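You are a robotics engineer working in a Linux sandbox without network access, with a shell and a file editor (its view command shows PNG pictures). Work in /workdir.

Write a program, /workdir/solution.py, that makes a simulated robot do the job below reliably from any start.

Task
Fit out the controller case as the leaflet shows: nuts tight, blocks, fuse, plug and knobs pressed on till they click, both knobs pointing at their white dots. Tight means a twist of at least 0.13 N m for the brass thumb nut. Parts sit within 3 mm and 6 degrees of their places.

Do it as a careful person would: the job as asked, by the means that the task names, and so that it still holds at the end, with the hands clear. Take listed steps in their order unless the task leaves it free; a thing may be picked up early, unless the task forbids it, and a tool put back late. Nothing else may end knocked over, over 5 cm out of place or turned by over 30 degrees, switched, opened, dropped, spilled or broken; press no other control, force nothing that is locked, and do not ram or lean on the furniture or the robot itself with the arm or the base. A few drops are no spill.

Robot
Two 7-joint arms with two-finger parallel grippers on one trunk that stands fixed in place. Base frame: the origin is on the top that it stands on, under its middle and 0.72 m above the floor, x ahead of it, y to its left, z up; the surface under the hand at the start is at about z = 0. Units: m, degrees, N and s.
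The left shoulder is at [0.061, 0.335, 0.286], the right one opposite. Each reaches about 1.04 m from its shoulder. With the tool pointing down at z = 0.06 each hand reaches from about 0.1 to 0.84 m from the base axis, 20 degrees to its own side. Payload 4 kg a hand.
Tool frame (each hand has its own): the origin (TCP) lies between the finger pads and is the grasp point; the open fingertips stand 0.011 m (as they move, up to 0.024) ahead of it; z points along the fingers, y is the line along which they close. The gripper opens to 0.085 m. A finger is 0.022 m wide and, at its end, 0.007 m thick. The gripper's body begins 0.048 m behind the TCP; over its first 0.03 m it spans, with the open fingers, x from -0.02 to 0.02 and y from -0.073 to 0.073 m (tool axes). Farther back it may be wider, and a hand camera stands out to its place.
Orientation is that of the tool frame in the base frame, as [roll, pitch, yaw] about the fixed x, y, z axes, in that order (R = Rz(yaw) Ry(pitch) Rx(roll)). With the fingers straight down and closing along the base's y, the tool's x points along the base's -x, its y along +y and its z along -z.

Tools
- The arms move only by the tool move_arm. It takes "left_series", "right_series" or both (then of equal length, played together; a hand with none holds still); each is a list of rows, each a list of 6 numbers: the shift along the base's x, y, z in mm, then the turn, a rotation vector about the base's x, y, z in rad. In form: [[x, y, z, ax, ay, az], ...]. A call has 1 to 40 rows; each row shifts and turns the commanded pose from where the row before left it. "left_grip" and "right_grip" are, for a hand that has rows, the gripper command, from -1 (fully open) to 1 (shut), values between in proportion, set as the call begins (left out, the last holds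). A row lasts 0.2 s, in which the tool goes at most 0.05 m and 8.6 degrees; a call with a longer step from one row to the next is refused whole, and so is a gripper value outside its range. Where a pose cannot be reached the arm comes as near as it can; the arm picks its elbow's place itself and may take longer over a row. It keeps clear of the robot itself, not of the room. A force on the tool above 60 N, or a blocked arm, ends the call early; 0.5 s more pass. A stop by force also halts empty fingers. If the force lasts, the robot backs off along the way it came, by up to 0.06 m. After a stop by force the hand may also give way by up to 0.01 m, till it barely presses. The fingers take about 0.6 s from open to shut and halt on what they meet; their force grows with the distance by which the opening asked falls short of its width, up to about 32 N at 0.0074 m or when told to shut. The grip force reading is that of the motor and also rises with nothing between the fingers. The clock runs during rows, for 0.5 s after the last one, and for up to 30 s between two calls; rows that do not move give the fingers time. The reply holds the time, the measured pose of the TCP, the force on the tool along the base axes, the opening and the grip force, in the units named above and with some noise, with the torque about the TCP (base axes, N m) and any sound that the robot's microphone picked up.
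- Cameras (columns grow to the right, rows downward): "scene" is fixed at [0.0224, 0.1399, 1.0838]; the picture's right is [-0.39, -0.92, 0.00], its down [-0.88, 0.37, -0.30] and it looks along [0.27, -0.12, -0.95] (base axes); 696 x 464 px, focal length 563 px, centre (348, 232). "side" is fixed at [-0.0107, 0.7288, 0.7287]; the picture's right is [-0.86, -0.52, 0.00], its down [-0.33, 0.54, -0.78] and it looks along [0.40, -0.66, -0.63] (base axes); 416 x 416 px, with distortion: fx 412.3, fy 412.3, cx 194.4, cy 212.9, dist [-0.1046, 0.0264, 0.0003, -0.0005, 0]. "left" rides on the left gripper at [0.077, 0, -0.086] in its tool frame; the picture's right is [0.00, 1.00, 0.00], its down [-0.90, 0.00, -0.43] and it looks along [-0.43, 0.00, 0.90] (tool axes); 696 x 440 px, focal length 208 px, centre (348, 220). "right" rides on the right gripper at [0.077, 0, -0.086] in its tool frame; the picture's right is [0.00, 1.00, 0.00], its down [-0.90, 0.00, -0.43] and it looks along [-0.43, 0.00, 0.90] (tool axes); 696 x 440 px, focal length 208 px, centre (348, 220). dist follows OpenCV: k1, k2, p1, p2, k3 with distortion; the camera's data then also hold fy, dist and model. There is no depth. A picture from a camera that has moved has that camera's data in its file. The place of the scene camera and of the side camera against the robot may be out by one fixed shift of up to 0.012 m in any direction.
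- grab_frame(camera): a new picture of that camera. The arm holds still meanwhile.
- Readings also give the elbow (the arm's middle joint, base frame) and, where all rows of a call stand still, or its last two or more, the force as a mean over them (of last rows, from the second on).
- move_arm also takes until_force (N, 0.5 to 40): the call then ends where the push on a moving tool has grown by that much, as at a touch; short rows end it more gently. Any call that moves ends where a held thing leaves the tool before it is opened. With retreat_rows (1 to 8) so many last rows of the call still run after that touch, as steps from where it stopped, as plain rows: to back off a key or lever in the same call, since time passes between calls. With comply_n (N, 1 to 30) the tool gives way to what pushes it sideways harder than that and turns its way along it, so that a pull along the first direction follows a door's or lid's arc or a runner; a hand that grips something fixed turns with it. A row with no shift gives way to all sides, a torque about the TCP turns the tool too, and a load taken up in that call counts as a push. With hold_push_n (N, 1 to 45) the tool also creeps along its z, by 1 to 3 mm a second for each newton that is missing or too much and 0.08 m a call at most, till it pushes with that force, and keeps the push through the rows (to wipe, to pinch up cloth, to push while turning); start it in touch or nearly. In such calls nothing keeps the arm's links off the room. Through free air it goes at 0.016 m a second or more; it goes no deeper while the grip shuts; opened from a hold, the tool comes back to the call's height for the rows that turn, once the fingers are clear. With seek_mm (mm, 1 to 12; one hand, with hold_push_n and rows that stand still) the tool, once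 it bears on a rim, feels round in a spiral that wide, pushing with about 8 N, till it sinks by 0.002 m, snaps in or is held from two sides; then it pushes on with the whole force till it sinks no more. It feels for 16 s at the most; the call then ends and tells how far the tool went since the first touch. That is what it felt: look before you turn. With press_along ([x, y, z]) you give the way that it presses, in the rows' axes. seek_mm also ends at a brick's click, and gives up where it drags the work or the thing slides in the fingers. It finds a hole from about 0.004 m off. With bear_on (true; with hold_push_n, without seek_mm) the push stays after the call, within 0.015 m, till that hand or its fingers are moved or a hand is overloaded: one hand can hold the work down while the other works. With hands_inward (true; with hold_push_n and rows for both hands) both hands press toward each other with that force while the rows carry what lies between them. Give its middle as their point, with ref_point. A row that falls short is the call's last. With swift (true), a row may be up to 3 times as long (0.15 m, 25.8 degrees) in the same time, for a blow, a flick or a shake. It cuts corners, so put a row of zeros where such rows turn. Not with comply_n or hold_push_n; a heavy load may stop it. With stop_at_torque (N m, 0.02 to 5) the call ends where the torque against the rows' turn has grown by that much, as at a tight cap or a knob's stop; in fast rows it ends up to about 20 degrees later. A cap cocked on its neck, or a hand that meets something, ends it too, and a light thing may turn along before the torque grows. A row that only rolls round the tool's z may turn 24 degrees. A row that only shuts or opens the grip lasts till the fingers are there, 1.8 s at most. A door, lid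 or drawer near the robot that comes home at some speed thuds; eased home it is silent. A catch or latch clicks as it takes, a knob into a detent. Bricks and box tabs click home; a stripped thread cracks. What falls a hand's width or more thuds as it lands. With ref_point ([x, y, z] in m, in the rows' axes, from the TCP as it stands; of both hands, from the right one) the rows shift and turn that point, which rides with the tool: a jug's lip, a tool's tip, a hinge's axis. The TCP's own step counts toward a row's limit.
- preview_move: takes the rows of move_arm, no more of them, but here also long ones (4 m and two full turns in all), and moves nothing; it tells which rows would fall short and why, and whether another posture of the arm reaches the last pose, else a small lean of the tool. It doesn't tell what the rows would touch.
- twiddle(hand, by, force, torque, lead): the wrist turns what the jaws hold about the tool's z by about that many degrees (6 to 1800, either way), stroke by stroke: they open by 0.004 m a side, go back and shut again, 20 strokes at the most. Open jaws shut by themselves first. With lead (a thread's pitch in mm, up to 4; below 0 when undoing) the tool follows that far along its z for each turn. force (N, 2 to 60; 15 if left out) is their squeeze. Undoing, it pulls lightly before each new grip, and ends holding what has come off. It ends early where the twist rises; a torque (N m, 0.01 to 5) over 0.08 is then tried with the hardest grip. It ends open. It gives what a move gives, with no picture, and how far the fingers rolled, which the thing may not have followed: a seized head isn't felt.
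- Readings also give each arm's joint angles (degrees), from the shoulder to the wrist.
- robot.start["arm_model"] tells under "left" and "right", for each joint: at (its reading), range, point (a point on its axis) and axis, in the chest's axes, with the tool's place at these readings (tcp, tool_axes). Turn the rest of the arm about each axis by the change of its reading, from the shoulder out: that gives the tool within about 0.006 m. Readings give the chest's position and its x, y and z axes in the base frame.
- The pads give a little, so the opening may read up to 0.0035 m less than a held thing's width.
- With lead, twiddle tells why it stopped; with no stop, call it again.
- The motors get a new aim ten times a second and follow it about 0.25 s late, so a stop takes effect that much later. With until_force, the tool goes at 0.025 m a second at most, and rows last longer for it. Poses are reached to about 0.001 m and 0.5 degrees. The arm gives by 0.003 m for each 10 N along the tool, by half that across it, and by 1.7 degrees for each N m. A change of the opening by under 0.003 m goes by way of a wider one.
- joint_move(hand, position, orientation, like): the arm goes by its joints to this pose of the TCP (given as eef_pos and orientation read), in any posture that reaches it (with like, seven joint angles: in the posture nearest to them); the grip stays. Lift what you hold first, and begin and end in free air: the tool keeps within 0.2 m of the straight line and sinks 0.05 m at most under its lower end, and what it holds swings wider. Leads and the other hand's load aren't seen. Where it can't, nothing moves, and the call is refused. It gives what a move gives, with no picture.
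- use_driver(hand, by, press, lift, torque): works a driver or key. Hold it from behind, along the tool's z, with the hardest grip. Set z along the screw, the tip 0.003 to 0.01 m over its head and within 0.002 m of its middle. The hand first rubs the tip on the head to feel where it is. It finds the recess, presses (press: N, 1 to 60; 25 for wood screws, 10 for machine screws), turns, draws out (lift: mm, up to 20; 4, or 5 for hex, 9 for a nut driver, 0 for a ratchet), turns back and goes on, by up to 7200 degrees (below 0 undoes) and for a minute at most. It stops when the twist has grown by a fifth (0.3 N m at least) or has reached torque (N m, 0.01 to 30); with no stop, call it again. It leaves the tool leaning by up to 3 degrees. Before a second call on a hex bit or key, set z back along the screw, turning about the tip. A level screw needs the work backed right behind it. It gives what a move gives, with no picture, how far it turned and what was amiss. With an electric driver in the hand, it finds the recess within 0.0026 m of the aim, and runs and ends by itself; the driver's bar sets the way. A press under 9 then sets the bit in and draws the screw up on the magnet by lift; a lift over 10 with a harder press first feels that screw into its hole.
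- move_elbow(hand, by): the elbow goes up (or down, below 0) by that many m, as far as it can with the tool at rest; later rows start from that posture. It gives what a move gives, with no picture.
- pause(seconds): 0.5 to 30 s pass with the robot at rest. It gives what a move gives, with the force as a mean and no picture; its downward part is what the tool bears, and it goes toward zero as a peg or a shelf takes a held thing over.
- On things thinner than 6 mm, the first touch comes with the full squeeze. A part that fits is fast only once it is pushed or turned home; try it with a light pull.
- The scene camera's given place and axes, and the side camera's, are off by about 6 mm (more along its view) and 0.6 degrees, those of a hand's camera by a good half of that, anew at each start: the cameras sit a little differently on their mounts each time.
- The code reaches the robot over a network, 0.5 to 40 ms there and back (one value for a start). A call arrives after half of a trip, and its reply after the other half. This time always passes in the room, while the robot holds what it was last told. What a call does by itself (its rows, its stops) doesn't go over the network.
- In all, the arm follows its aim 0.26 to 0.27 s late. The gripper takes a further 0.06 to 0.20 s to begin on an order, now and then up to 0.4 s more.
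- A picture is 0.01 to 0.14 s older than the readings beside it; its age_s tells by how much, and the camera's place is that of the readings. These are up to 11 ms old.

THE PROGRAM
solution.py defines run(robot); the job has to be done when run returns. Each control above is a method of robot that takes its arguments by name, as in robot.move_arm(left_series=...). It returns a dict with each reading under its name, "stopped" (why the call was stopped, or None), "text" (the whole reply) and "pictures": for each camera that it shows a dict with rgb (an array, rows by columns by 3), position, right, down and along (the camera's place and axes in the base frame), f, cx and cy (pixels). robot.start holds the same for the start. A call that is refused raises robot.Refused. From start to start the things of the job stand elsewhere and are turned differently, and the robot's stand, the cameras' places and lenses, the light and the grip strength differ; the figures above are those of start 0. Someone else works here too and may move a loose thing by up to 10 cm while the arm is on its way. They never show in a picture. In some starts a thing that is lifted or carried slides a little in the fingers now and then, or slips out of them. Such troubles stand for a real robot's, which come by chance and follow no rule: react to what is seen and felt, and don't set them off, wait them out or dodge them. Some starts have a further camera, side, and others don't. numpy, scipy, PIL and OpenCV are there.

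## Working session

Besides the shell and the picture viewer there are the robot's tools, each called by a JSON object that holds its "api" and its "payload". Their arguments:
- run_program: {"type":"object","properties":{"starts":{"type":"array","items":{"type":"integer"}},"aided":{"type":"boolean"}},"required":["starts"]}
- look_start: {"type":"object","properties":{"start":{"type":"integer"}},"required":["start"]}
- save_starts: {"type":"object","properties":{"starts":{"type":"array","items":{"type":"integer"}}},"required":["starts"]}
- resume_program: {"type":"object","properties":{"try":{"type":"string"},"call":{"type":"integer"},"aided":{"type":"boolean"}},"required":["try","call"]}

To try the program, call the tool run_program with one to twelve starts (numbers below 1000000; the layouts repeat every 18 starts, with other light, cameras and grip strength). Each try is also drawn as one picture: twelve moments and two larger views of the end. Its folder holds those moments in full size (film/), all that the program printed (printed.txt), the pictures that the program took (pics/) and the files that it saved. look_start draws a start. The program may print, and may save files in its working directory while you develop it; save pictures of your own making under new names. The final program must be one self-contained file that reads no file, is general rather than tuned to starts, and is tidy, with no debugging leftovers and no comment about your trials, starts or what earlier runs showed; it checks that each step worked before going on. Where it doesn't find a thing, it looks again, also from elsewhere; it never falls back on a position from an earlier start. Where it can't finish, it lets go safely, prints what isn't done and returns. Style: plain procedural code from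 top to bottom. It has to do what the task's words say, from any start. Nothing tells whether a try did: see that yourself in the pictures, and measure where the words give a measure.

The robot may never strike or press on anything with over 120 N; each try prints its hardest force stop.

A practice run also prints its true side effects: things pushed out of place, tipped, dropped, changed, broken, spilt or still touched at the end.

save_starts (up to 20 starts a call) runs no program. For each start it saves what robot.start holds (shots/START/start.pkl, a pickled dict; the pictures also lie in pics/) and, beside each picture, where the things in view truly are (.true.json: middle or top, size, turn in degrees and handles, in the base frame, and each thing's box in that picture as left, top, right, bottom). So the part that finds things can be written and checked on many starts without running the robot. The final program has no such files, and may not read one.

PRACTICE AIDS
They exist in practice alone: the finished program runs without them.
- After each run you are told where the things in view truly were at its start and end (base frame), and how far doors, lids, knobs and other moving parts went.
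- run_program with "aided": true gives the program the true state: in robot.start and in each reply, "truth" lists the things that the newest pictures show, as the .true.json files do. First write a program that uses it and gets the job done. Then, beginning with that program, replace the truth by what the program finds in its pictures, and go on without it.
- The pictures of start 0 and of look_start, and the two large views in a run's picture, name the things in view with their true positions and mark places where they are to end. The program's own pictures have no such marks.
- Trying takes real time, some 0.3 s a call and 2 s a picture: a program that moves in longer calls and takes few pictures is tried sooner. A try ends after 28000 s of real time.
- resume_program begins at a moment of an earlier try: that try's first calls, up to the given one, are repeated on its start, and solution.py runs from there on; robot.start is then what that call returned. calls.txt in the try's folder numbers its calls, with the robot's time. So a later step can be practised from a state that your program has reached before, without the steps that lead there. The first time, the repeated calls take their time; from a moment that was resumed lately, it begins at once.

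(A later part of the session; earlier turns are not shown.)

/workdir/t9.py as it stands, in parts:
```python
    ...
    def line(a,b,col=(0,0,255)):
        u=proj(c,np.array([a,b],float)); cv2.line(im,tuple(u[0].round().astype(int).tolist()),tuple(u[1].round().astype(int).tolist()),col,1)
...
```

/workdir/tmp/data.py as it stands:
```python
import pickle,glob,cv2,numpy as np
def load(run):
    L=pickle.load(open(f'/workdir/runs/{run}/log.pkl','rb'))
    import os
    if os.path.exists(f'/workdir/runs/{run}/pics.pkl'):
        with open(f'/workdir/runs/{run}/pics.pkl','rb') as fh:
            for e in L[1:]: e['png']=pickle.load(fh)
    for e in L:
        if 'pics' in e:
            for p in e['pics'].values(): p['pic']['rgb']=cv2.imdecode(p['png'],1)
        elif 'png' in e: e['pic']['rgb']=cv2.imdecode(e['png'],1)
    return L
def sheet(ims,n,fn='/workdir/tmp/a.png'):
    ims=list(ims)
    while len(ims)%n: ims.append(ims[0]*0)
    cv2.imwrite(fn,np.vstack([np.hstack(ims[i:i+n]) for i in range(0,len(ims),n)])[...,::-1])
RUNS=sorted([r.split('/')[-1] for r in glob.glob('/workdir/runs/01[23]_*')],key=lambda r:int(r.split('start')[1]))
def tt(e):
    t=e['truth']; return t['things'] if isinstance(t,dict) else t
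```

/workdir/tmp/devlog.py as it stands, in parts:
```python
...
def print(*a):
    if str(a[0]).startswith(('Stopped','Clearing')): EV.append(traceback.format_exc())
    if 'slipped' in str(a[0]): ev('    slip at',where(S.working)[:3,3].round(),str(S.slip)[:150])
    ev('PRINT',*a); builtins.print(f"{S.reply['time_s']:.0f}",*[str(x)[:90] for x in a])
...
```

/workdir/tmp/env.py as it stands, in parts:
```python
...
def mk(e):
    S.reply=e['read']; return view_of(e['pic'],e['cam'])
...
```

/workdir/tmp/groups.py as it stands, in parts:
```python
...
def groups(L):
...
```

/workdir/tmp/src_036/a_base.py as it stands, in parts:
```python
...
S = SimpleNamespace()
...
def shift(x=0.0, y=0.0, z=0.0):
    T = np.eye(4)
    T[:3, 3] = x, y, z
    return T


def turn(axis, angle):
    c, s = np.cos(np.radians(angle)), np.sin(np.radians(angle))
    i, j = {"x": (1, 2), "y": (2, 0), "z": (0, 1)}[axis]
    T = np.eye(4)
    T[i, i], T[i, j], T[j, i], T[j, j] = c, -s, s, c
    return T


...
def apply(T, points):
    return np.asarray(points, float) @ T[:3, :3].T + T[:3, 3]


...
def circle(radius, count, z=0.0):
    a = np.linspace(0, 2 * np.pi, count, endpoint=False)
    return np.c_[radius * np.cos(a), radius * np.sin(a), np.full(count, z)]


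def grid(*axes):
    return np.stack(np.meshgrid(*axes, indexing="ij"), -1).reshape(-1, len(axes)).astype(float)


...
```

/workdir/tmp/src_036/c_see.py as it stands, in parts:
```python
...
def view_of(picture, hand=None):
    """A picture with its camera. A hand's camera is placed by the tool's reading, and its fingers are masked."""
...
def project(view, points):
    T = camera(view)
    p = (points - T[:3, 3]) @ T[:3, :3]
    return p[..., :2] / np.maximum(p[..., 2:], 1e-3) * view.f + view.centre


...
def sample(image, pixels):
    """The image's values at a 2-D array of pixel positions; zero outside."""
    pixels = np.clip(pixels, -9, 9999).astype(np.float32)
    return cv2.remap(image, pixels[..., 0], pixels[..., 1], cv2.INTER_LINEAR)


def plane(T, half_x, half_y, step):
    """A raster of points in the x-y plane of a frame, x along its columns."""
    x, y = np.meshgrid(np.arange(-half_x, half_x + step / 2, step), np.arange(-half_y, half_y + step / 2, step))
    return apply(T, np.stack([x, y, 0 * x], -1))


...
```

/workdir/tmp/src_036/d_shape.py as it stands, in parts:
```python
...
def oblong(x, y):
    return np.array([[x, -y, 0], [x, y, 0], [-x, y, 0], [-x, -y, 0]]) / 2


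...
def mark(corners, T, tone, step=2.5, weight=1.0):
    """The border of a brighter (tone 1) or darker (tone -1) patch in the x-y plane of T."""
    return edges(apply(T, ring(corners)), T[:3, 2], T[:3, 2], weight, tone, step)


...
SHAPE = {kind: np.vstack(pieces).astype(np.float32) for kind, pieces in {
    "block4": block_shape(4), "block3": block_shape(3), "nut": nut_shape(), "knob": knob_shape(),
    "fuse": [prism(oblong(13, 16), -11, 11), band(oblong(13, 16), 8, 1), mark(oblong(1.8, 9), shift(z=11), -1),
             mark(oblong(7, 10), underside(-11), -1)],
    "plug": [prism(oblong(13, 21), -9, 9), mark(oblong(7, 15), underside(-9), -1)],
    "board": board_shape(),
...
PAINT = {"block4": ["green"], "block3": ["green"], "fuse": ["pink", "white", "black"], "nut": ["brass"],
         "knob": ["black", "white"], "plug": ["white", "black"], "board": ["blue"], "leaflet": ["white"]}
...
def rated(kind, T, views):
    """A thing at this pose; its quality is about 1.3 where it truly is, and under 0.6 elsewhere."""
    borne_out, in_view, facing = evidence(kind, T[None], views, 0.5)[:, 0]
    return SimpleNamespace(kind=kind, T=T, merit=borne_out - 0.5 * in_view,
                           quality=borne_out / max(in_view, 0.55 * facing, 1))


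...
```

```bash
cd /workdir; sed -n 290,560p src/e_job.py; cat tmp/devlog.py tmp/f.sh tmp/groups.py
```

```text
    if norm(where(hand)[:3, 3] - take[:3, 3]) > 4.5:
        raise Trouble(f"the fingers met something beside the {thing.kind}")
    grip(hand, 0)
    if not -max(2, way.slack - 4) < opening(hand) - way.width < way.slack:
        grip(hand, way.gap)
        raise Trouble(f"the fingers didn't close on the {thing.kind} alone")
    thing.grasp, thing.gap, S.held = gripped(thing, where(hand)), opening(hand), thing
    if any(slide(hand, leg, step=4.0, until_force=12) for leg in (way.entry, (0, 0, 20)) if any(leg)):
        let_go(hand, thing)
        raise Trouble(f"the {thing.kind} doesn't come free")
    S.clutter = S.clutter[norm(S.clutter - thing.T[:2, 3], axis=1) > (150 if thing.kind == "board" else 32)]
    rise(hand)


def check_hold(hand, thing):
    """See whether the held thing has slid; a small slide, which shows across the line of sight, is allowed for."""
    tool = where(hand)
    seen = polish(thing.kind, tool @ thing.grasp, [take_picture(hand)], (1.5, 0, 1.5, 0, 2.5, 0), tool)
    now, sight = inv(tool) @ seen.T, thing.grasp[:3, 3] - LENS
    across = np.cross((0, -1, 0), sight) / norm(sight)
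    moved, share = across @ (now - thing.grasp)[:3, 3], across @ -tool[2, :3]
    slid = moved * share / (share ** 2 + 0.05)
    tipped = np.degrees(Rotation.from_matrix((now @ inv(thing.grasp))[:3, :3]).magnitude())
    if seen.quality < 0.45 or abs(moved) > 3.2 or tipped > (15 if thing.kind == "nut" else 7):
        raise Trouble(f"the {thing.kind} has shifted in the fingers")
    if abs(slid) > 1.5:
        thing.grasp = shift(*-slid * tool[2, :3]) @ thing.grasp


def bring(hand, thing, goal, above):
    """Carry the held thing to a height over its goal."""
    travel(hand, at_height(goal @ inv(thing.grasp), HOVER), thing)
    step_to(hand, shift(z=above) @ goal @ inv(thing.grasp))


def let_go(hand, thing):
    thing.T, S.held = where(hand) @ thing.grasp, None
    grip(hand, thing.gap + 9)
    slide(hand, -30 * where(hand)[:3, 2], step=8.0)
    rise(hand)


def set_down(hand, thing, goal):
    bring(hand, thing, goal, 16)
    sink(hand, 22, 3)
    if thing.kind == "plug":
        S.lead = swung_lead(thing, goal[:3, 3])
    let_go(hand, thing)


def recover():
    """After a mishap: raise the hand, and put down what it holds."""
    hand, thing = S.working, S.held
    S.aim[hand] = where(hand)
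    rise(hand)
    if thing is not None:
        boxes, now = obstacles(hand, thing), heading(where(hand)[:2, 1]) - 90
        for spot, yaw in itertools.product(free_spots(thing), (0, 45, -45, 90, -90, 135, -135, 180)):
            goal = landing(thing, thing.grasp, spot, now + yaw)
            put = goal @ inv(thing.grasp)
            if room(hand, put, thing.gap + 10, boxes) > 5:
                return set_down(hand, thing, goal)
        raise Trouble(f"there is no room to put the {thing.kind} down")


# ---------------------------------------------------------------- fitting

def over_seat(hand, thing, seat):
    return (where(hand) @ thing.grasp)[2, 3] - seat[2, 3]


def offer(hand, thing, seat):
    """Hold the part a little over its seat, allowing for how it sits in the fingers."""
    above = 20 if thing.kind in ("board", "knob") else 16
    bring(hand, thing, seat, above + 10)
    check_hold(hand, thing)
    step_to(hand, shift(z=above) @ seat @ inv(thing.grasp))
    S.clicked = False


def grip_again(hand, thing, T):
    """Close the fingers on a part that sits on the board at this pose, as they held it before."""
    take_turn(hand)
    rise(hand)
    grip(hand, thing.gap + 9)
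    travel(hand, at_height(T @ inv(thing.grasp), HOVER))
    step_to(hand, shift(z=22) @ T @ inv(thing.grasp))
    sink(hand, 22, 5)
    grip(hand, 0)
    if abs(opening(hand) - thing.gap) > 4 or over_seat(hand, thing, T) > 5:
        grip(hand, thing.gap + 9)
        raise Trouble(f"the fingers didn't get the {thing.kind} again")


def feel_in(hand, force, reach):
    """Feel round for the hole, and push the held part into it."""
    down = {} if lean_of(where(hand)) < 3 else {"press_along": [0, 0, -1]}
    rows(hand, [np.zeros(6)] * 2, hold_push_n=force, seek_mm=reach, **down)


def lay_board(hand, thing, seat):
    sink(hand, 26, 7)
    if over_seat(hand, thing, seat) > 3:
        feel_in(hand, 7, 4)
    if over_seat(hand, thing, seat) > 4:
        raise Trouble("the board doesn't go over the studs")
    let_go(hand, thing)


def twist_withstood(hand):
    """The most twist that the gripped nut withstands while the fingers turn on slowly over its facets."""
    twists = [0]
    roll(hand, 120, 3, stop_at_torque=0.25)
    while len(twists) < 25 and max(twists) < 0.2:
        roll(hand, 3, 3)
        twists.append(S.reply[hand + "_torque"][2])
    return max(twists)


def tighten(hand, home):
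    """Run a started nut down stroke by stroke from this tool pose, and twist it tight."""
    seated, twists = False, []
    for _ in range(22):
        grip(hand, 25)
        roll(hand, 20 - (heading(home[:2, 1]) - heading(where(hand)[:2, 1]) + 20) % 360, 14)
        if twists and (twists[-1] > TIGHT + 0.04 or sum(twist >= TIGHT for twist in twists) > 2):
            return
        slide(hand, (home - S.aim[hand])[:3, 3])
        grip(hand, 0)
        if opening(hand) < 12:
            grip(hand, 25)
            raise Trouble("the nut is gone from its stud")
        if seated:
            twists.append(twist_withstood(hand))
            seated = twists[-1] > TIGHT / 2
        else:
            seated = roll(hand, min(280, 160 - SIDE[hand] * joints(hand)[6]), 14, stop_at_torque=0.1)
    grip(hand, 25)
    raise Failure("a nut didn't come tight")


def screw_on(hand, thing, seat):
    """Set a nut on its stud, turn it till the thread holds against a pull, and tighten it."""
    sink(hand, max(over_seat(hand, thing, seat), 1), 3)
    if over_seat(hand, thing, seat) > 6:
        feel_in(hand, 5, 3)
    T = where(hand) @ thing.grasp
    if norm(T[:2, 3] - seat[:2, 3]) > 3:
        raise Trouble("the nut came down beside its stud")
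    home = flat(*(T + seat)[:2, 3] / 2, heading(where(hand)[:2, 1]) - 90, seat[2, 3] + 22) @ DOWN
    rows(hand, [[0, 0, 0, 0, 0, -np.radians(8)]] * 30, hold_push_n=4, stop_at_torque=0.2,
         ref_point=((T - where(hand))[:3, 3] / 1000).tolist())
    if slide(hand, (0, 0, 6), step=1.0, until_force=4) is None:
        raise Trouble("the nut's thread didn't take")
    thing.T, S.held = seat, None
    tighten(hand, home)
    rise(hand)


def press_on(hand, thing, seat):
    """Press a block, the fuse, a knob or the plug on till it clicks."""
    sink(hand, over_seat(hand, thing, seat) + 7, 12)
    if not S.clicked:
        slide(hand, (0, 0, 3))
        feel_in(hand, 16, 3)
    if not S.clicked:
        raise Trouble(f"the {thing.kind} didn't click home")
    slide(hand, (0, 0, -3))
    let_go(hand, thing)


def set_pointer(hand, thing, seat):
    """Look at a fitted knob from its dot's side, and turn it till it points there."""
    eyes = apply(seat, grid((-75, -95), (-12, 0, 12), (155, 180)))
    for _ in range(6):
        view = look(seat[:3, 3], eyes, [hand]) or look(seat[:3, 3], eyes, S.hands)
        if view is None:
            break
        T, match = pointing(polish("knob", seat, [view], (1, 1, 0, 0, 0, 0)).T, view)
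        error = heading((inv(seat) @ T)[:2, 0])
        if match < 0.75:
            break
        if abs(error) < 3:
            return
        grip_again(hand, thing, shift(z=1) @ seat)
        rows(hand, [[0, 0, 0, 0, 0, -np.radians(np.clip(error, -30, 30)) / 6]] * 6,
             ref_point=((seat - where(hand))[:3, 3] / 1000).tolist())
        grip(hand, 24)
        slide(hand, (0, 0, 25), step=8.0)
        rise(hand)
    raise Trouble("the knob doesn't point at its dot")


def height_seen(thing, seat, count):
    """How far over its seat a part shows in so many views, noting just where it is; infinite if it isn't there."""
    views = look_around(seat[:3, 3], (260,) if thing.kind == "board" else (230,), count)
    if not views:
        return np.inf
    spread = (1, 1, 1.5, 0, 0, 0 if thing.kind in ROUND else 1)
    seen = best_of([polish(thing.kind, shift(z=z) @ seat, views, spread) for z in (0, 5)])
    off = inv(seat) @ seen.T
    if seen.quality < 0.75 or norm(off[:2, 3]) > 2.5 or abs(heading(off[:2, 0])) > 5:
        return np.inf
    thing.T = seen.T
    return abs(off[2, 3])


def check_seat(thing, seat):
    if all(height_seen(thing, seat, count) > 2.3 for count in (3 if thing.kind == "board" else 2, 3)):
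        raise Trouble(f"the {thing.kind} doesn't sit right")


def fetch(kind, seats):
    """Hold a part of this kind over a seat, and give hand, part and seat; or only move it, or what hinders it."""
    thing = locate(kind)
    (cost, way, goal), direct = fitting_plan(thing, seats), True
    if cost > SNAG / 2:
        staging = staging_plan(thing, seats)
        if staging[0] < cost - SNAG / 2:
            (cost, way, goal), direct = staging, False
    if way is None or cost > SNAG / 2 and S.cleared < 2:
        S.cleared += 1
        thing = locate("plug") if way else neighbour(thing) or thing
        (_, way, goal), direct = staging_plan(thing, []), False
    if way is None:
        raise Trouble(f"no hand can take the {kind} where it lies")
    pick(thing, way)
    if not direct:
        set_down(way.hand, thing, goal)
        return None
    offer(way.hand, thing, goal)
    return way.hand, thing, goal


def fit(kind, seat):
    """Fetch a part of this kind and fasten it at its seat; after a trouble, go on from where the part is then."""
    yaws = {"nut": range(0, 360, 15), "block4": (0, 180), "block3": (0, 180), "fuse": (0, 180)}.get(kind, (0,))
    S.troubles = S.cleared = 0
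    offered = None
    for _ in range(20):
        try:
            left_there = offered and kind != "board" and S.held is None
            recover()
            if left_there and height_seen(thing, goal, 3) < 10:
                grip_again(hand, thing, shift(*(thing.T - goal)[:3, 3]) @ goal)
                S.held = thing
            else:
                offered = None
                offered = fetch(kind, [seat @ turn("z", yaw) for yaw in yaws])
            if offered:
                hand, thing, goal = offered
                {"board": lay_board, "nut": screw_on}.get(kind, press_on)(hand, thing, goal)
                if kind == "knob":
                    set_pointer(hand, thing, goal)
                check_seat(thing, goal)
                S.things = [other for other in S.things if other is not thing]
                S.fitted.append(thing)
                return
        except Trouble as trouble:
            print(f"{kind}: {trouble}")
            S.troubles += 1
    raise Failure(f"the {kind} couldn't be fitted")


# ---- dev logging
import pickle,time,sys,traceback,builtins
KIND={'circuit board':'board','brass thumb nut':'nut','four-way terminal block':'block4','three-way terminal block':'block3','pointer knob':'knob','cube fuse':'fuse','switch plug':'plug'}
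LOG=[];EV=[]
def ev(*a):
    EV.append(f"{S.reply['time_s']:.0f} "+' '.join(str(np.round(x,2).tolist()) if isinstance(x,(float,np.ndarray,np.floating)) else str(x) for x in a))
def print(*a):
    if str(a[0]).startswith(('Stopped','Clearing')): EV.append(traceback.format_exc())
    if 'slipped' in str(a[0]): ev('    slip at',where(S.working)[:3,3].round(),str(S.slip)[:150])
    ev('PRINT',*a); builtins.print(f"{S.reply['time_s']:.0f}",*[str(x)[:90] for x in a])
_act=act
def act(name,**k):
    try: st=_act(name,**k)
    except Trouble: S.slip=(name,sys._getframe(2).f_code.co_name,sys._getframe(3).f_code.co_name,sys._getframe(4).f_code.co_name); raise
    h=k.get('hand') or ('left' if 'left_series' in k else 'right')
    heard=[l for l in S.reply['text'].splitlines() if l.startswith('heard')]
    if st or heard or name=='twiddle' or 'hold_push_n' in k:
        ev('   ',name,{a:b for a,b in k.items() if 'series' not in a and a not in('position','orientation','like','hand','ref_point')},'->',str(st)[:60],heard,where(h)[:3,3].round(1),'F',np.array(S.reply[h+'_ft_force']),'gap',round(opening(h),1))
    return st
def tlist(t): return [] if t is None else t['things'] if isinstance(t,dict) else t
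def take_picture(hand):
    act('pause',seconds=0.5); r=S.robot.grab_frame(camera=hand); p=r['pictures'][hand]
    f=sys._getframe(1); names=[]
    while f: names.append(f.f_code.co_name); f=f.f_back
    tag=next((n for n in names if n in('case_views','survey','inspect','confirm','check_hold','check_seat','height_seen','set_pointer','find_case')),'?')
    LOG.append(dict(tag={'case_views':'cal','height_seen':'check_seat'}.get(tag,tag),t=S.reply['time_s'],cam=hand,pic={k:v for k,v in p.items() if k!='rgb'},truth=r.get('truth'),
        read={k:v for k,v in S.reply.items() if k not in('pictures','text','truth','arm_model')},held=None if S.held is None else (S.held.kind,S.held.grasp.copy(),S.held.gap),
        things=[(t.kind,t.T.copy(),t.quality) for t in S.things],fitted=[(t.kind,t.T.copy()) for t in S.fitted],lead=S.lead.copy()))
    with open('pics.pkl','ab') as fh: pickle.dump(cv2.imencode('.png',p['rgb'])[1],fh)
    return view_of(p,hand)
def vs(t):
    c=[x for e in LOG[-3:] for x in tlist(e.get('truth')) if KIND.get(x['name'])==t.kind][::-1]
    s=f"{t.kind}{t.T[:3,3].round().astype(int).tolist()} y{heading(t.T[:2,0]):.0f} t{np.degrees(np.arccos(np.clip(t.T[2,2],-1,1))):.0f} q{t.quality:.2f}"
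    if not c: return s
    p=apply(t.T,(-12*(t.kind=='board'),0,0)); x=min(c,key=lambda x:norm(np.array(x['centre'])*1000-p))
    d=p-np.array(x['centre'])*1000; dy=wrap(heading(t.T[:2,0])-x['yaw']-90)
    if t.kind in('block4','block3','fuse'): dy=wrap(2*dy)/2
    return s+f" (err {d.round(1).tolist()} {0 if t.kind=='nut' else dy:.0f} tilt {x['tilt']:.0f})"
_inspect=inspect
def inspect(p,kind):
    n=len(LOG); old=list(S.things); t=_inspect(p,kind)
    for e in LOG[n:]: e['group']=n; e['target']=p.copy(); e['tag']='side '+kind
    ev('inspect',kind,p.round(),f'#{n}+{len(LOG)-n}','->',t and vs(t),'| others:',[vs(o) for o in S.things if o is not t and not any(o is x for x in old) and ('err' not in vs(o) or o.quality<1)]); return t
_polish=polish
def polish(*a,**k):
    S.last=_polish(*a,**k); return S.last
def wrapped(name):
    f=globals()[name]
    def g(*a):
        t=[x for x in a if hasattr(x,'kind')][0]; T0=t.T if S.held is None else where(S.working)@t.grasp
        if name=='check_seat': T0=a[1]
        try: return f(*a)
        finally:
            F=where(S.working) if name=='check_hold' else np.eye(4); x=''
            if name=='check_hold': x=f"pitch {Rotation.from_matrix((inv(F)@S.last.T@inv(T0)@F)[:3,:3]).as_rotvec(degrees=True)[1]:.1f} believed "+vs(SimpleNamespace(kind=t.kind,T=F@t.grasp,quality=0)).split('(')[-1]
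            if name=='confirm' and t.kind=='knob': x='final '+vs(t).split('(')[-1]
            ev(name,f'#{len(LOG)-1}',S.working,f'lean {lean_of(where(S.working)):.0f}',vs(S.last),'moved',(F[:3,:3].T@(S.last.T-T0)[:3,3]).round(1),x)
    globals()[name]=g
for _n in('confirm','check_hold'): wrapped(_n)
_hs=height_seen
def height_seen(thing,seat,count):
    r=_hs(thing,seat,count); ev('height_seen',f'#{len(LOG)-1}',r,vs(S.last),'off',(S.last.T-seat)[:3,3].round(1)); return r
_pick=pick
def pick(thing,way):
    ev('pick',thing.kind,way.hand,f'lean {lean_of(way.take):.0f} cost {way.cost:.0f} w{way.width} g{way.gap} across {heading(way.take[:2,1]):.0f}',way.grasp[:3,3].round(1),'e',way.entry.round()); _pick(thing,way)
_grip=grip
def grip(hand,gap):
    _grip(hand,gap)
    if gap==0 and sys._getframe(1).f_code.co_name!='tighten': ev('    shut',opening(hand),where(hand)[:3,3].round(1))
_pointing=pointing
def pointing(T,view):
    r=_pointing(T,view); ev('pointing',vs(SimpleNamespace(kind='knob',T=r[0],quality=r[1]))); return r
_survey=survey
def survey(spots,views):
    if 'case' not in LOG[0]: LOG[0].update(case=S.case,mount=dict(S.mount),hands=S.hands,rest=S.rest,wood=S.wood); ev('case',S.case[:2,3],heading(S.case[:2,0]),S.hands)
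    _survey(spots,views); LOG[0]['leaflet']=S.leaflet; ev('survey',len(views),'leaflet',None if S.leaflet is None else S.leaflet[:2,3].round())
_staging=staging_plan
def staging_plan(thing,seats,righting=False):
    r=_staging(thing,seats,righting)
    if righting: return r
    ev('staging',thing.kind,r[1] and (round(r[0]),r[1].hand,round(lean_of(r[1].take)),r[2][:3,3].round().tolist(),round(float(r[2][2,2]),1),round(heading(r[2][:2,1])-90))); return r
_fp=fitting_plan
def fitting_plan(thing,seats):
    r=_fp(thing,seats)
    if sys._getframe(1).f_code.co_name=='fetch' and r[0]>1000: ev('plan',r[0])
    return r
_swing=swing
def swing(h,q):
    r=_swing(h,q)
    if not r: ev('REFUSED',joints(h).round(),q.round())
    return r
_tw=twist_withstood
def twist_withstood(hand):
    r=_tw(hand); ev('twist',r,S.reply[hand+'_grip_force'],joints(hand).round()); return r
_fitting=fit
def fit(kind,seat):
    ev('== fit',kind); open('ev.txt','w').write('\n'.join(EV)); _fitting(kind,seat)
_run=run
def run(robot):
    t0=time.time(); LOG.append(dict(tag='start',truth=robot.start.get('truth'),pics={n:dict(pic={k:v for k,v in p.items() if k!='rgb'},png=cv2.imencode('.png',p['rgb'])[1]) for n,p in robot.start['pictures'].items()},read={k:v for k,v in robot.start.items() if k not in('pictures','text','truth','arm_model')}))
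    try: _run(robot)
    except Exception: EV.append(traceback.format_exc()); builtins.print(traceback.format_exc()[-400:])
    finally:
        pickle.dump(LOG,open('log.pkl','wb')); open('ev.txt','w').write('\n'.join(EV)); builtins.print('wall',round(time.time()-t0),'MB',__import__('resource').getrusage(0).ru_maxrss//1024)
f () 
{ 
    awk -v a=$2 -v b=$3 '$1>=a && $1<=b' runs/$1/ev.txt | sed -E "s/; the commanded pose is now the measured one//; s/; the commanded pose.*\[\] \[/ [/; s/stopped in row/row/; s/\((left|right) hand\)//; s/move_arm//; s/'//g; s/ +/ /g; s/the force on the tool changed by as much as was asked/touch/; s/it sank and bears again, or is held from two sides/sank/;s/; the commanded pose is now t//" | cut -c1-170;
    echo
}
# builds tmp/groups.pkl: light-weight list of 3-view groups, pre and hold pictures with truth
SRC=['a_base','b_arm','c_look','c_see','d_shape']+(['d_think'] if __import__('os').path.exists('/workdir/src/d_think.py') else [])+['d_where','e_job']
exec(open('/workdir/tmp/env.py').read())
KIND={'circuit board':'board','brass thumb nut':'nut','four-way terminal block':'block4','three-way terminal block':'block3','pointer knob':'knob','cube fuse':'fuse','switch plug':'plug'}
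R20=['020_start%d'%s for s in (2,3,5,6,7,8,16,17)]
def truths(e):
    return [SimpleNamespace(kind=KIND[x['name']],p=np.array(x['centre'])*1000,yaw=x['yaw']+90,tilt=x['tilt'],raw=x) for x in tt(e) if x['name'] in KIND]
def groups(L):
    G={}
    for i,e in enumerate(L):
        if 'group' in e: G.setdefault(e['group'],[]).append(e)
    out=[]
    for g,es in G.items():
        kind=es[0]['tag'].split()[1]
        c=[t for e in es for t in truths(e) if t.kind==kind]
        if not c: continue
        t=min(c,key=lambda t:norm(t.p-es[0]['target']))
        out.append((g,kind,t,es))
    return out
def crop(v,p,r=24,k=3):
    c=project(v,p); M=np.array([[k,0,k*(r-c[0])],[0,k,k*(r-c[1])]])
    return cv2.warpAffine(v.rgb,M,(2*r*k,2*r*k),flags=cv2.INTER_CUBIC).clip(0,255).astype(np.uint8)

def opened(run):
    L=load(run); S.mount=L[0]['mount']; S.case=L[0]['case']; S.wood={}; S.things=[]; S.fitted=[]; S.leaflet=None; S.working=None
    for h in SIDE:
        vs=[mk(e) for e in L[1:] if e['tag']=='cal' and e['cam']==h]
        if vs: learn_wood(vs)
    return L
def draw(v,kind,T,p=None,r=24,k=3,col=(255,0,255)):
    p=T[:3,3] if p is None else p
    im=crop(v,p,r,k).copy(); c=project(v,p); sh=SHAPE[kind]
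    t=apply(inv(T),camera(v)[:3,3]); t/=norm(t); l,rr=sh[:,6:9]@t,sh[:,9:12]@t
    w=(np.abs((l>0)*1.-(rr>0))+sh[:,12]*np.clip(3*np.minimum(l,rr),0,1))*(t[2]<=sh[:,14])
    for q in (project(v,apply(T,sh[w>.3,:3]))-c+r)*k: cv2.circle(im,(int(round(q[0])),int(round(q[1]))),0,col,-1)
    return im
def scene(L,i):
    """state at log entry i"""
    lf=[x for e in L for x in (tt(e) if 'truth' in e and e['truth'] is not None else []) if 'leaflet' in x['name']][0]
    S.leaflet=flat(lf['centre'][0]*1000,lf['centre'][1]*1000,lf['yaw']+90)@shift(-96.5)
    S.fitted=[SimpleNamespace(kind='board',T=S.case@shift(*BOARD_SEAT)@shift(*SINK))] if any(e['tag']=='board' for e in L[:i]) else []
def tilt_of(T): return np.degrees(np.arccos(np.clip(T[2,2],-1,1)))
def draw(v,kind,T,p=None,r=24,k=3,col=(255,0,255)):
    p=T[:3,3] if p is None else p
    im=crop(v,p,r,k).copy(); c=project(v,p); sh=SHAPE[kind]
    t=apply(inv(T),camera(v)[:3,3]); t/=norm(t); l,rr=sh[:,6:9]@t,sh[:,9:12]@t
    w=(np.abs((l>0)*1.-(rr>0))+sh[:,12]*np.clip(3*np.minimum(l,rr),0,1))*(t[2]<=sh[:,14])
    for s in sh[w>.3]:
        a,b=((project(v,apply(T,[s[:3]-s[3:6]/4,s[:3]+s[3:6]/4]))-c+r)*k).round().astype(int).clip(-999,9999)
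        cv2.line(im,tuple(map(int,a)),tuple(map(int,b)),col,1)
    return im
_opened=opened
def opened(run):
    import os
    fn=f'/workdir/tmp/cal_{run}.pkl'; L=load(run)
    if not os.path.exists(fn):
        S.hands=L[0]['hands']; S.mount={None:np.eye(4),'left':np.eye(4),'right':np.eye(4)}
        c=calibrate([mk(e) for e in L[1:] if e['tag']=='cal'],L[0]['case']); print('cal',run,c[:2,3],heading(c[:2,0]).round(2)); pickle.dump((c,S.mount),open(fn,'wb'))
    S.case,S.mount=pickle.load(open(fn,'rb')); S.wood={}; S.things=[]; S.fitted=[]; S.leaflet=None; S.working=None
    for h in SIDE:
        vs=[mk(e) for e in L[1:] if e['tag']=='cal' and e['cam']==h]
        if vs: learn_wood(vs)
    return L
def state(L,i):
    """planner state as logged at entry i"""
    e=L[i]; S.reply=e['read']; S.hands=L[0]['hands']; S.rest=L[0]['rest']; S.leaflet=L[0]['leaflet']; S.working=e['cam']; S.lead=e["lead"]; S.held=None; S.troubles=0; S.hints={}
    S.things=[SimpleNamespace(kind=k,T=T,quality=q) for k,T,q in e['things']]; S.fitted=[SimpleNamespace(kind=k,T=T) for k,T in e['fitted']]
    S.clutter=np.array([t.p[:2] for t in truths(L[0])]+[[0,0]])
def plot(sets,c,half=90,k=3):
    """top view and two side views of coloured point sets"""
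    ims=[]
    for a,b in ((0,1),(0,2),(1,2)):
        im=np.full((2*half*k,2*half*k,3),255,np.uint8)
        for pts,col in sets:
            for p in pts: cv2.circle(im,(int((p[a]-c[a]+half)*k),int((half-p[b]+c[b])*k)),max(1,int(p[3]*k)) if len(p)>3 else 1,col,1)
        ims.append(im)
    return ims
```

```bash
cd /workdir; cat tmp/env.py tmp/t_case.py; head -20 runs/036_start53/ev.txt; ls runs/036_start53 runs/036_start53/pics | head -40
```

```text
import sys,time; sys.path.insert(0,'/workdir/tmp')
from data import *
exec(''.join(open(f'/workdir/src/{n}.py').read() for n in SRC))
np.set_printoptions(suppress=True,precision=2,linewidth=200)
import json
S.mount={None:np.eye(4),'left':np.eye(4),'right':np.eye(4)}
def mk(e):
    S.reply=e['read']; return view_of(e['pic'],e['cam'])
def truecase(L):
    lead=[x for x in L[0]['truth'] if 'lead' in x['name']][0]; cs=[c for c in lead['corners'] if abs(c[2]-0.057)<0.0015]
    c=np.array(cs[0])*1000-SWITCH; return flat(c[0],c[1],0)
SRC=['a_base','b_arm','c_see']
exec(open('/workdir/tmp/env.py').read())
for s in range(18):
    st=pickle.load(open(f'/workdir/shots/{s}/start.pkl','rb')); S.reply=st; out=[]; t=time.time()
    for cam in ('scene','left','right'):
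        v=view_of(st['pictures'][cam],None if cam=='scene' else cam); sc,T=guess_case(v)
        out.append(f"{cam} {sc:.3f} ({T[0,3]:.0f},{T[1,3]:.0f},{heading(T[:2,0]):.0f})")
    print(s,*out,round(time.time()-t,1))
65 case [345.19, -239.78] 179.83 ['left', 'right']
81 survey 9 leaflet None
81 == fit board
96 inspect board [188.0, -564.0, 18.0] #17+3 -> board[204, -579, 18] y-40 t0 q1.66 (err [-0.1, 0.0, 0.2] -0 tilt 0) | others: []
96 plan inf
96 staging board None
96 staging board None
96 PRINT board: no hand can take the board where it lies
108 inspect board [204.0, -579.0, 18.0] #20+3 -> board[204, -579, 18] y-40 t0 q1.80 (err [0.1, -0.2, 0.2] -0 tilt 0) | others: []
108 plan inf
108 staging board None
108 staging board None
108 PRINT board: no hand can take the board where it lies
118 inspect board [204.0, -579.0, 18.0] #23+3 -> board[204, -579, 18] y-40 t0 q1.77 (err [-0.1, -0.4, 0.2] -0 tilt 0) | others: []
118 plan inf
118 staging board None
118 staging board None
118 PRINT board: no hand can take the board where it lies
130 inspect board [204.0, -579.0, 18.0] #26+3 -> board[204, -579, 18] y-40 t0 q1.74 (err [-0.0, 0.1, 0.2] -0 tilt 0) | others: []
130 plan inf
runs/036_start53:
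calls.txt
ev.txt
film
film.png
log.pkl
pics
pics.pkl
printed.txt
solution.py

runs/036_start53/pics:
000_left.json
000_left.png
000_right.json
000_right.png
000_scene.json
000_scene.png
000_side.json
000_side.png
006_left.json
006_left.png
009_left.json
009_left.png
013_left.json
013_left.png
017_left.json
017_left.png
020_left.json
020_left.png
026_right.json
026_right.png
029_right.json
029_right.png
033_right.json
033_right.png
037_right.json
037_right.png
040_right.json
040_right.png
```

```bash
cd /workdir; export OMP_NUM_THREADS=1 OPENBLAS_NUM_THREADS=1; cat tmp/data.py; cat > tmp/x6.py <<'E'
exec(open('/workdir/tmp/groups.py').read())
L=load('036_start53'); S.mount=L[0]['mount']; S.case=L[0]['case']
cal=[mk(e) for e in L[1:] if e['tag']=='cal']
S.reply=L[0]['read']
sc=view_of(L[0]['pics']['scene']['pic']) if 'rgb' in L[0]['pics']['scene']['pic'] else None
dark = np.vstack([grid((-165, -155), range(-60, 30, 8), [45]), grid((-125, -118), (58, 66), [50])])
ends=apply(S.case,[dark,dark*(-1,-1,1)])
ims=[]
for v in cal[1::3]:
    im=v.rgb.clip(0,255).astype(np.uint8).copy()
    for k,col in ((0,(255,0,0)),(1,(0,255,0))):
        for q in project(v,ends[k]): cv2.circle(im,tuple(q.round().astype(int)),1,col,-1)
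    light = np.log(sample(v.rgb, project(v, ends)) + 20).mean(2)
    print(((light[1] - light[0]) * sample(v.free, project(v, ends)).min(0)).round(1))
    ims.append(im)
cv2.imwrite('tmp/a.png',np.vstack([np.hstack(ims[:2]),np.hstack(ims[2:4])])[...,::-1])
E
python tmp/x6.py
```

```text
import pickle,glob,cv2,numpy as np
def load(run):
    L=pickle.load(open(f'/workdir/runs/{run}/log.pkl','rb'))
    import os
    if os.path.exists(f'/workdir/runs/{run}/pics.pkl'):
        with open(f'/workdir/runs/{run}/pics.pkl','rb') as fh:
            for e in L[1:]: e['png']=pickle.load(fh)
    for e in L:
        if 'pics' in e:
            for p in e['pics'].values(): p['pic']['rgb']=cv2.imdecode(p['png'],1)
        elif 'png' in e: e['pic']['rgb']=cv2.imdecode(e['png'],1)
    return L
def sheet(ims,n,fn='/workdir/tmp/a.png'):
    ims=list(ims)
    while len(ims)%n: ims.append(ims[0]*0)
    cv2.imwrite(fn,np.vstack([np.hstack(ims[i:i+n]) for i in range(0,len(ims),n)])[...,::-1])
RUNS=sorted([r.split('/')[-1] for r in glob.glob('/workdir/runs/01[23]_*')],key=lambda r:int(r.split('start')[1]))
def tt(e):
    t=e['truth']; return t['things'] if isinstance(t,dict) else t
[ 0.1 -0.9  0.   0.  -1.  -0.4  0.2 -0.   0.5 -0.6 -0.9 -0.8  0.3  0.3  0.3  0.3  0.3  0.3  0.3  0.3  0.3  0.3  0.3  0.3 -0.  -0.  -0.2 -0.2]
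[-0.8 -1.  -0.2 -0.1 -1.2 -0.2 -0.4  0.1  0.4 -0.5 -0.8 -1.  -0.1 -0.   0.   0.1  0.1  0.1  0.   0.1  0.1  0.1  0.1  0.1 -0.2 -0.5 -0.3 -0.6]
[ 0.   0.   0.   0.   0.1  0.1  0.1  0.1  0.1  0.1  0.   0.1 -0.3 -0.2 -0.2 -0.2 -0.2 -0.2 -0.2 -0.2 -0.2 -0.2 -0.2 -0.3  0.  -0.  -0.  -0. ]
[-0.4 -0.9 -0.1 -0.1 -1.  -0.6 -0.5 -0.1  0.2 -0.9 -0.5 -0.4  0.3  0.3  0.5  0.6  0.7  0.7  0.7  0.7  0.7  0.8  0.7  0.8 -0.5 -0.6 -0.5 -0.7]
```

View /workdir/tmp/a.png

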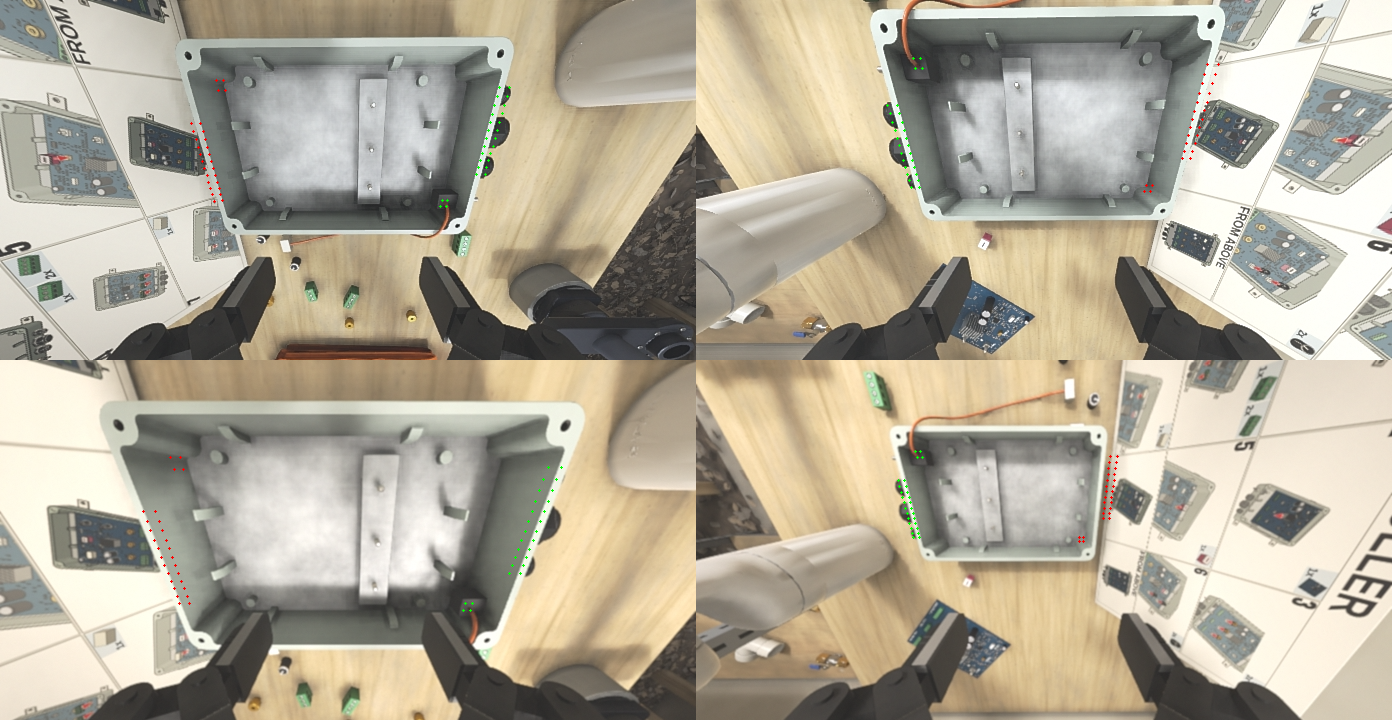

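```bash
cd /workdir; export OMP_NUM_THREADS=1 OPENBLAS_NUM_THREADS=1; cat > tmp/x6.py <<'E'
exec(open('/workdir/tmp/groups.py').read())
L=load('036_start39'); S.mount=L[0]['mount']; S.case=L[0]['case']
cal=[mk(e) for e in L[1:] if e['tag']=='cal']
ims=[]
for v in (cal[1],cal[4]):
    im=sample(v.rgb,project(v,plane(S.case@shift(z=31),150,100,.5))).clip(0,255).astype(np.uint8).copy()
    for x in range(-140,141,20): cv2.line(im,(int((x+150)*2),0),(int((x+150)*2),8),(255,0,0)); cv2.putText(im,str(x),(int((x+150)*2)-10,20),0,.3,(255,0,0))
    for q in apply(shift(-30),oblong(22,130)): cv2.circle(im,(int((q[0]+150)*2),int((q[1]+100)*2)),2,(0,255,0),-1)
    ims.append(im)
sheet(ims,2)
E
python tmp/x6.py
```

```text
(no output)
```

View /workdir/tmp/a.png

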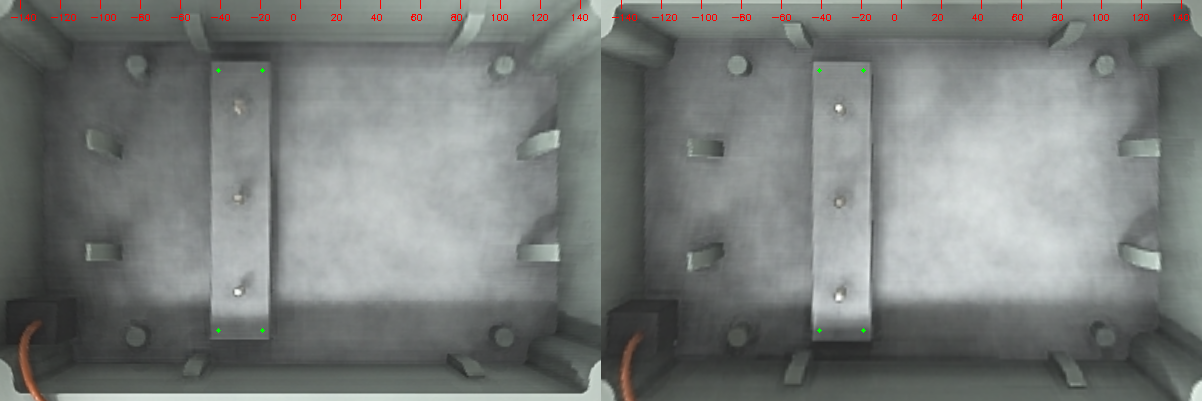

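```bash
cd /workdir; export OMP_NUM_THREADS=1 OPENBLAS_NUM_THREADS=1; cat > tmp/x6.py <<'E'
exec(open('/workdir/tmp/groups.py').read())
import os
SHAPE['bar']=mark(oblong(30,139),shift(-30,0,31),0,5).astype(np.float32); PAINT['bar']=['white']
for r in sorted(os.listdir('runs')):
    if r[:3] not in('033','034','036'): continue
    L=pickle.load(open(f'/workdir/runs/{r}/log.pkl','rb'))
    if 'mount' not in L[0]: continue
    with open(f'/workdir/runs/{r}/pics.pkl','rb') as fh:
        for e in L[1:15]: e['pic']['rgb']=cv2.imdecode(pickle.load(fh),1)
    S.mount=L[0]['mount']; S.case=L[0]['case']; S.wood=L[0]['wood']
    cal=[mk(e) for e in L[1:15] if e['tag']=='cal']
    print(r,[round(float(rated('bar',S.case@turn('z',a),cal[::3]).quality),2) for a in (0,180)],[round(float(rated('bar',S.case@turn('z',a),cal).quality),2) for a in (0,180)])
E
python tmp/x6.py
```

```text
033_start20 [1.35, -0.01] [1.37, -0.0]
033_start21 [1.27, -0.03] [1.31, -0.02]
033_start22 [1.25, -0.02] [1.29, -0.01]
033_start23 [1.27, -0.02] [1.29, -0.0]
033_start24 [1.35, -0.03] [1.38, -0.02]
033_start29 [1.27, 0.0] [1.32, 0.01]
033_start30 [1.32, -0.04] [1.35, -0.03]
034_start19 [1.33, -0.03] [1.32, -0.02]
034_start25 [1.26, -0.01] [1.29, -0.01]
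034_start28 [1.29, -0.02] [1.32, -0.0]
034_start31 [1.28, -0.0] [1.31, 0.01]
034_start33 [1.25, -0.01] [1.25, 0.0]
034_start34 [1.35, -0.0] [1.37, -0.0]
034_start35 [1.26, 0.0] [1.26, -0.02]
034_start45 [1.24, -0.02] [1.26, -0.02]
036_start36 [1.33, -0.03] [1.36, -0.01]
036_start37 [1.22, -0.03] [1.22, -0.03]
036_start39 [1.28, -0.03] [1.34, -0.02]
036_start43 [1.38, -0.0] [1.39, -0.01]
036_start46 [1.29, -0.02] [1.32, -0.01]
036_start49 [1.22, -0.02] [1.25, -0.01]
036_start51 [1.26, 0.01] [1.23, 0.0]
036_start53 [-0.04, 1.3] [-0.03, 1.28]
```

```bash
cd /workdir; source tmp/f.sh; grep -n "== fit" runs/036_start36/ev.txt; grep -n "block3" runs/036_start36/ev.txt | head -12 | cut -c1-200; awk '/== fit block3/{p=1} p' runs/036_start36/ev.txt | sed -E 's/; the commanded pose[^[]*//; s/stopped in row/row/; s/the force on the tool changed by as much as was asked/touch/' | cut -c1-200 | head -40
```

```text
3:80 == fit board
11:129 == fit nut
24:286 == fit nut
50:520 == fit nut
65:698 == fit block4
73:742 == fit block3
187:    ev('== fit',kind); open('ev.txt','w').write('\n'.join(EV)); _fitting(kind,seat)
73:742 == fit block3
74:751 inspect block3 [381.0, 137.0, 10.0] #65+3 -> block3[380, 137, 10] y117 t0 q1.40 (err [-0.6, 0.3, -0.5] -1 tilt 0) | others: []
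76:751 staging block3 (149, 'right', 0, [475.0, 190.0, 10.0], 1.0, -243)
77:751 pick block3 right lean 0 cost 149 w29 g36 across 27 [8.0, 0.0, 21.5] e [0.0, 0.0, 0.0]
78:762 confirm #68 right lean 0 block3[381, 137, 10] y118 t0 q1.42 (err [-0.4, 0.2, -0.5] -0 tilt 0) moved [0.2, -0.1, 0.0] 
80:764 PRINT block3: the fingers met something beside the block3
81:774 inspect block3 [381.0, 137.0, 10.0] #69+3 -> block3[381, 137, 10] y118 t0 q1.35 (err [-0.2, 0.4, -0.5] -0 tilt 0) | others: ['knob[390, 211, 10] y39 t0 q0.69 (err [-41.0, 67.1, -0.5] 14 tilt 0)
83:774 staging block3 (133, 'right', 0, [475.0, 190.0, 10.0], 1.0, -242)
84:774 pick block3 right lean 0 cost 133 w29 g41 across 28 [8.0, 0.0, 21.5] e [0.0, 0.0, 0.0]
85:786 confirm #72 right lean 0 block3[381, 138, 10] y117 t0 q1.35 (err [-0.2, 0.5, -0.5] -1 tilt 0) moved [0.0, 0.1, 0.0] 
87:788 PRINT block3: the fingers met something beside the block3
88:798 inspect block3 [381.0, 138.0, 10.0] #73+3 -> block3[381, 137, 10] y-63 t0 q1.40 (err [-0.4, 0.3, -0.5] -1 tilt 0) | others: ['knob[389, 210, 10] y178 t180 q0.65 (err [-41.8, 66.3, -0.5] 153 til
742 == fit block3
751 inspect block3 [381.0, 137.0, 10.0] #65+3 -> block3[380, 137, 10] y117 t0 q1.40 (err [-0.6, 0.3, -0.5] -1 tilt 0) | others: []
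751 plan inf
751 staging block3 (149, 'right', 0, [475.0, 190.0, 10.0], 1.0, -243)
751 pick block3 right lean 0 cost 149 w29 g36 across 27 [8.0, 0.0, 21.5] e [0.0, 0.0, 0.0]
762 confirm #68 right lean 0 block3[381, 137, 10] y118 t0 q1.42 (err [-0.4, 0.2, -0.5] -0 tilt 0) moved [0.2, -0.1, 0.0] 
764     move_arm {'until_force': 5} -> row 4 (right hand): the force on the tool changed [] [384.7, 130.2, 55.5] F [0.1, -0.1, 1.3] gap 36.1
764 PRINT block3: the fingers met something beside the block3
774 inspect block3 [381.0, 137.0, 10.0] #69+3 -> block3[381, 137, 10] y118 t0 q1.35 (err [-0.2, 0.4, -0.5] -0 tilt 0) | others: ['knob[390, 211, 10] y39 t0 q0.69 (err [-41.0, 67.1, -0.5] 14 tilt 0)']
774 plan inf
774 staging block3 (133, 'right', 0, [475.0, 190.0, 10.0], 1.0, -242)
774 pick block3 right lean 0 cost 133 w29 g41 across 28 [8.0, 0.0, 21.5] e [0.0, 0.0, 0.0]
786 confirm #72 right lean 0 block3[381, 138, 10] y117 t0 q1.35 (err [-0.2, 0.5, -0.5] -1 tilt 0) moved [0.0, 0.1, 0.0] 
788     move_arm {'until_force': 5} -> row 5 (right hand): the force on the tool changed [] [384.6, 131.1, 54.5] F [-0.6, -0.3, 0.5] gap 40.9
788 PRINT block3: the fingers met something beside the block3
798 inspect block3 [381.0, 138.0, 10.0] #73+3 -> block3[381, 137, 10] y-63 t0 q1.40 (err [-0.4, 0.3, -0.5] -1 tilt 0) | others: ['knob[389, 210, 10] y178 t180 q0.65 (err [-41.8, 66.3, -0.5] 153 tilt 0
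798 plan inf
798 staging block3 (114, 'right', 0, [475.0, 190.0, 10.0], 1.0, -63)
798 pick block3 right lean 0 cost 114 w29 g41 across 27 [8.0, 0.0, 21.5] e [0.0, 0.0, 0.0]
809 confirm #76 right lean 0 block3[381, 137, 10] y-62 t0 q1.36 (err [-0.4, 0.1, -0.5] -0 tilt 0) moved [-0.0, -0.3, 0.0] 
811     move_arm {'until_force': 5} -> row 5 (right hand): the force on the tool changed [] [384.9, 130.0, 54.6] F [-0.6, -0.3, -0.4] gap 40.9
811 PRINT block3: the fingers met something beside the block3
820 inspect block3 [381.0, 137.0, 10.0] #77+3 -> block3[381, 137, 10] y117 t0 q1.42 (err [-0.5, 0.3, -0.5] -1 tilt 0) | others: []
820 plan inf
820 staging block3 (121, 'right', 0, [475.0, 190.0, 10.0], 1.0, -243)
820 pick block3 right lean 0 cost 121 w29 g41 across 27 [8.0, 0.0, 21.5] e [0.0, 0.0, 0.0]
831 confirm #80 right lean 0 block3[381, 137, 10] y118 t0 q1.38 (err [-0.4, 0.5, -0.5] -0 tilt 0) moved [0.1, 0.1, 0.0] 
834     move_arm {'until_force': 5} -> row 4 (right hand): the force on the tool changed [] [384.3, 130.0, 54.6] F [-1.2, 0.1, 0.1] gap 40.9
834 PRINT block3: the fingers met something beside the block3
844 inspect block3 [381.0, 137.0, 10.0] #81+3 -> block3[381, 137, 10] y118 t0 q1.36 (err [-0.3, 0.2, -0.5] -0 tilt 0) | others: ['knob[390, 211, 10] y39 t0 q0.69 (err [-41.0, 67.1, -0.5] 14 tilt 0)']
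844 pick block3 right lean 0 cost 190 w15 g22 across -62 [0.0, 0.0, 21.5] e [0.0, 0.0, 0.0]
856 confirm #84 right lean 0 block3[380, 137, 10] y117 t0 q1.52 (err [-0.6, 0.3, -0.5] -1 tilt 0) moved [-0.3, 0.1, 0.0] 
859     move_arm {'until_force': 5} -> row 4 (right hand): the force on the tool changed [] [380.3, 137.3, 56.5] F [0.7, 0.1, 0.0] gap 22.1
859 PRINT block3: the fingers met something beside the block3
868 inspect block3 [380.0, 137.0, 10.0] #85+3 -> block3[380, 137, 10] y118 t0 q1.41 (err [-0.5, 0.4, -0.5] -0 tilt 0) | others: []
868 pick block3 right lean 0 cost 142 w15 g22 across -62 [0.0, 0.0, 21.5] e [0.0, 0.0, 0.0]
877 confirm #88 right lean 0 block3[380, 138, 10] y118 t0 q1.54 (err [-0.6, 0.6, -0.5] -0 tilt 0) moved [-0.1, 0.2, 0.0] 
880     move_arm {'until_force': 5} -> row 4 (right hand): the force on the tool changed [] [380.4, 137.7, 56.5] F [0.7, -0.1, -0.1] gap 22.1
880 PRINT block3: the fingers met something beside the block3
888 inspect block3 [380.0, 138.0, 10.0] #89+3 -> block3[381, 138, 10] y117 t0 q1.51 (err [-0.5, 0.5, -0.5] -1 tilt 0) | others: []
```

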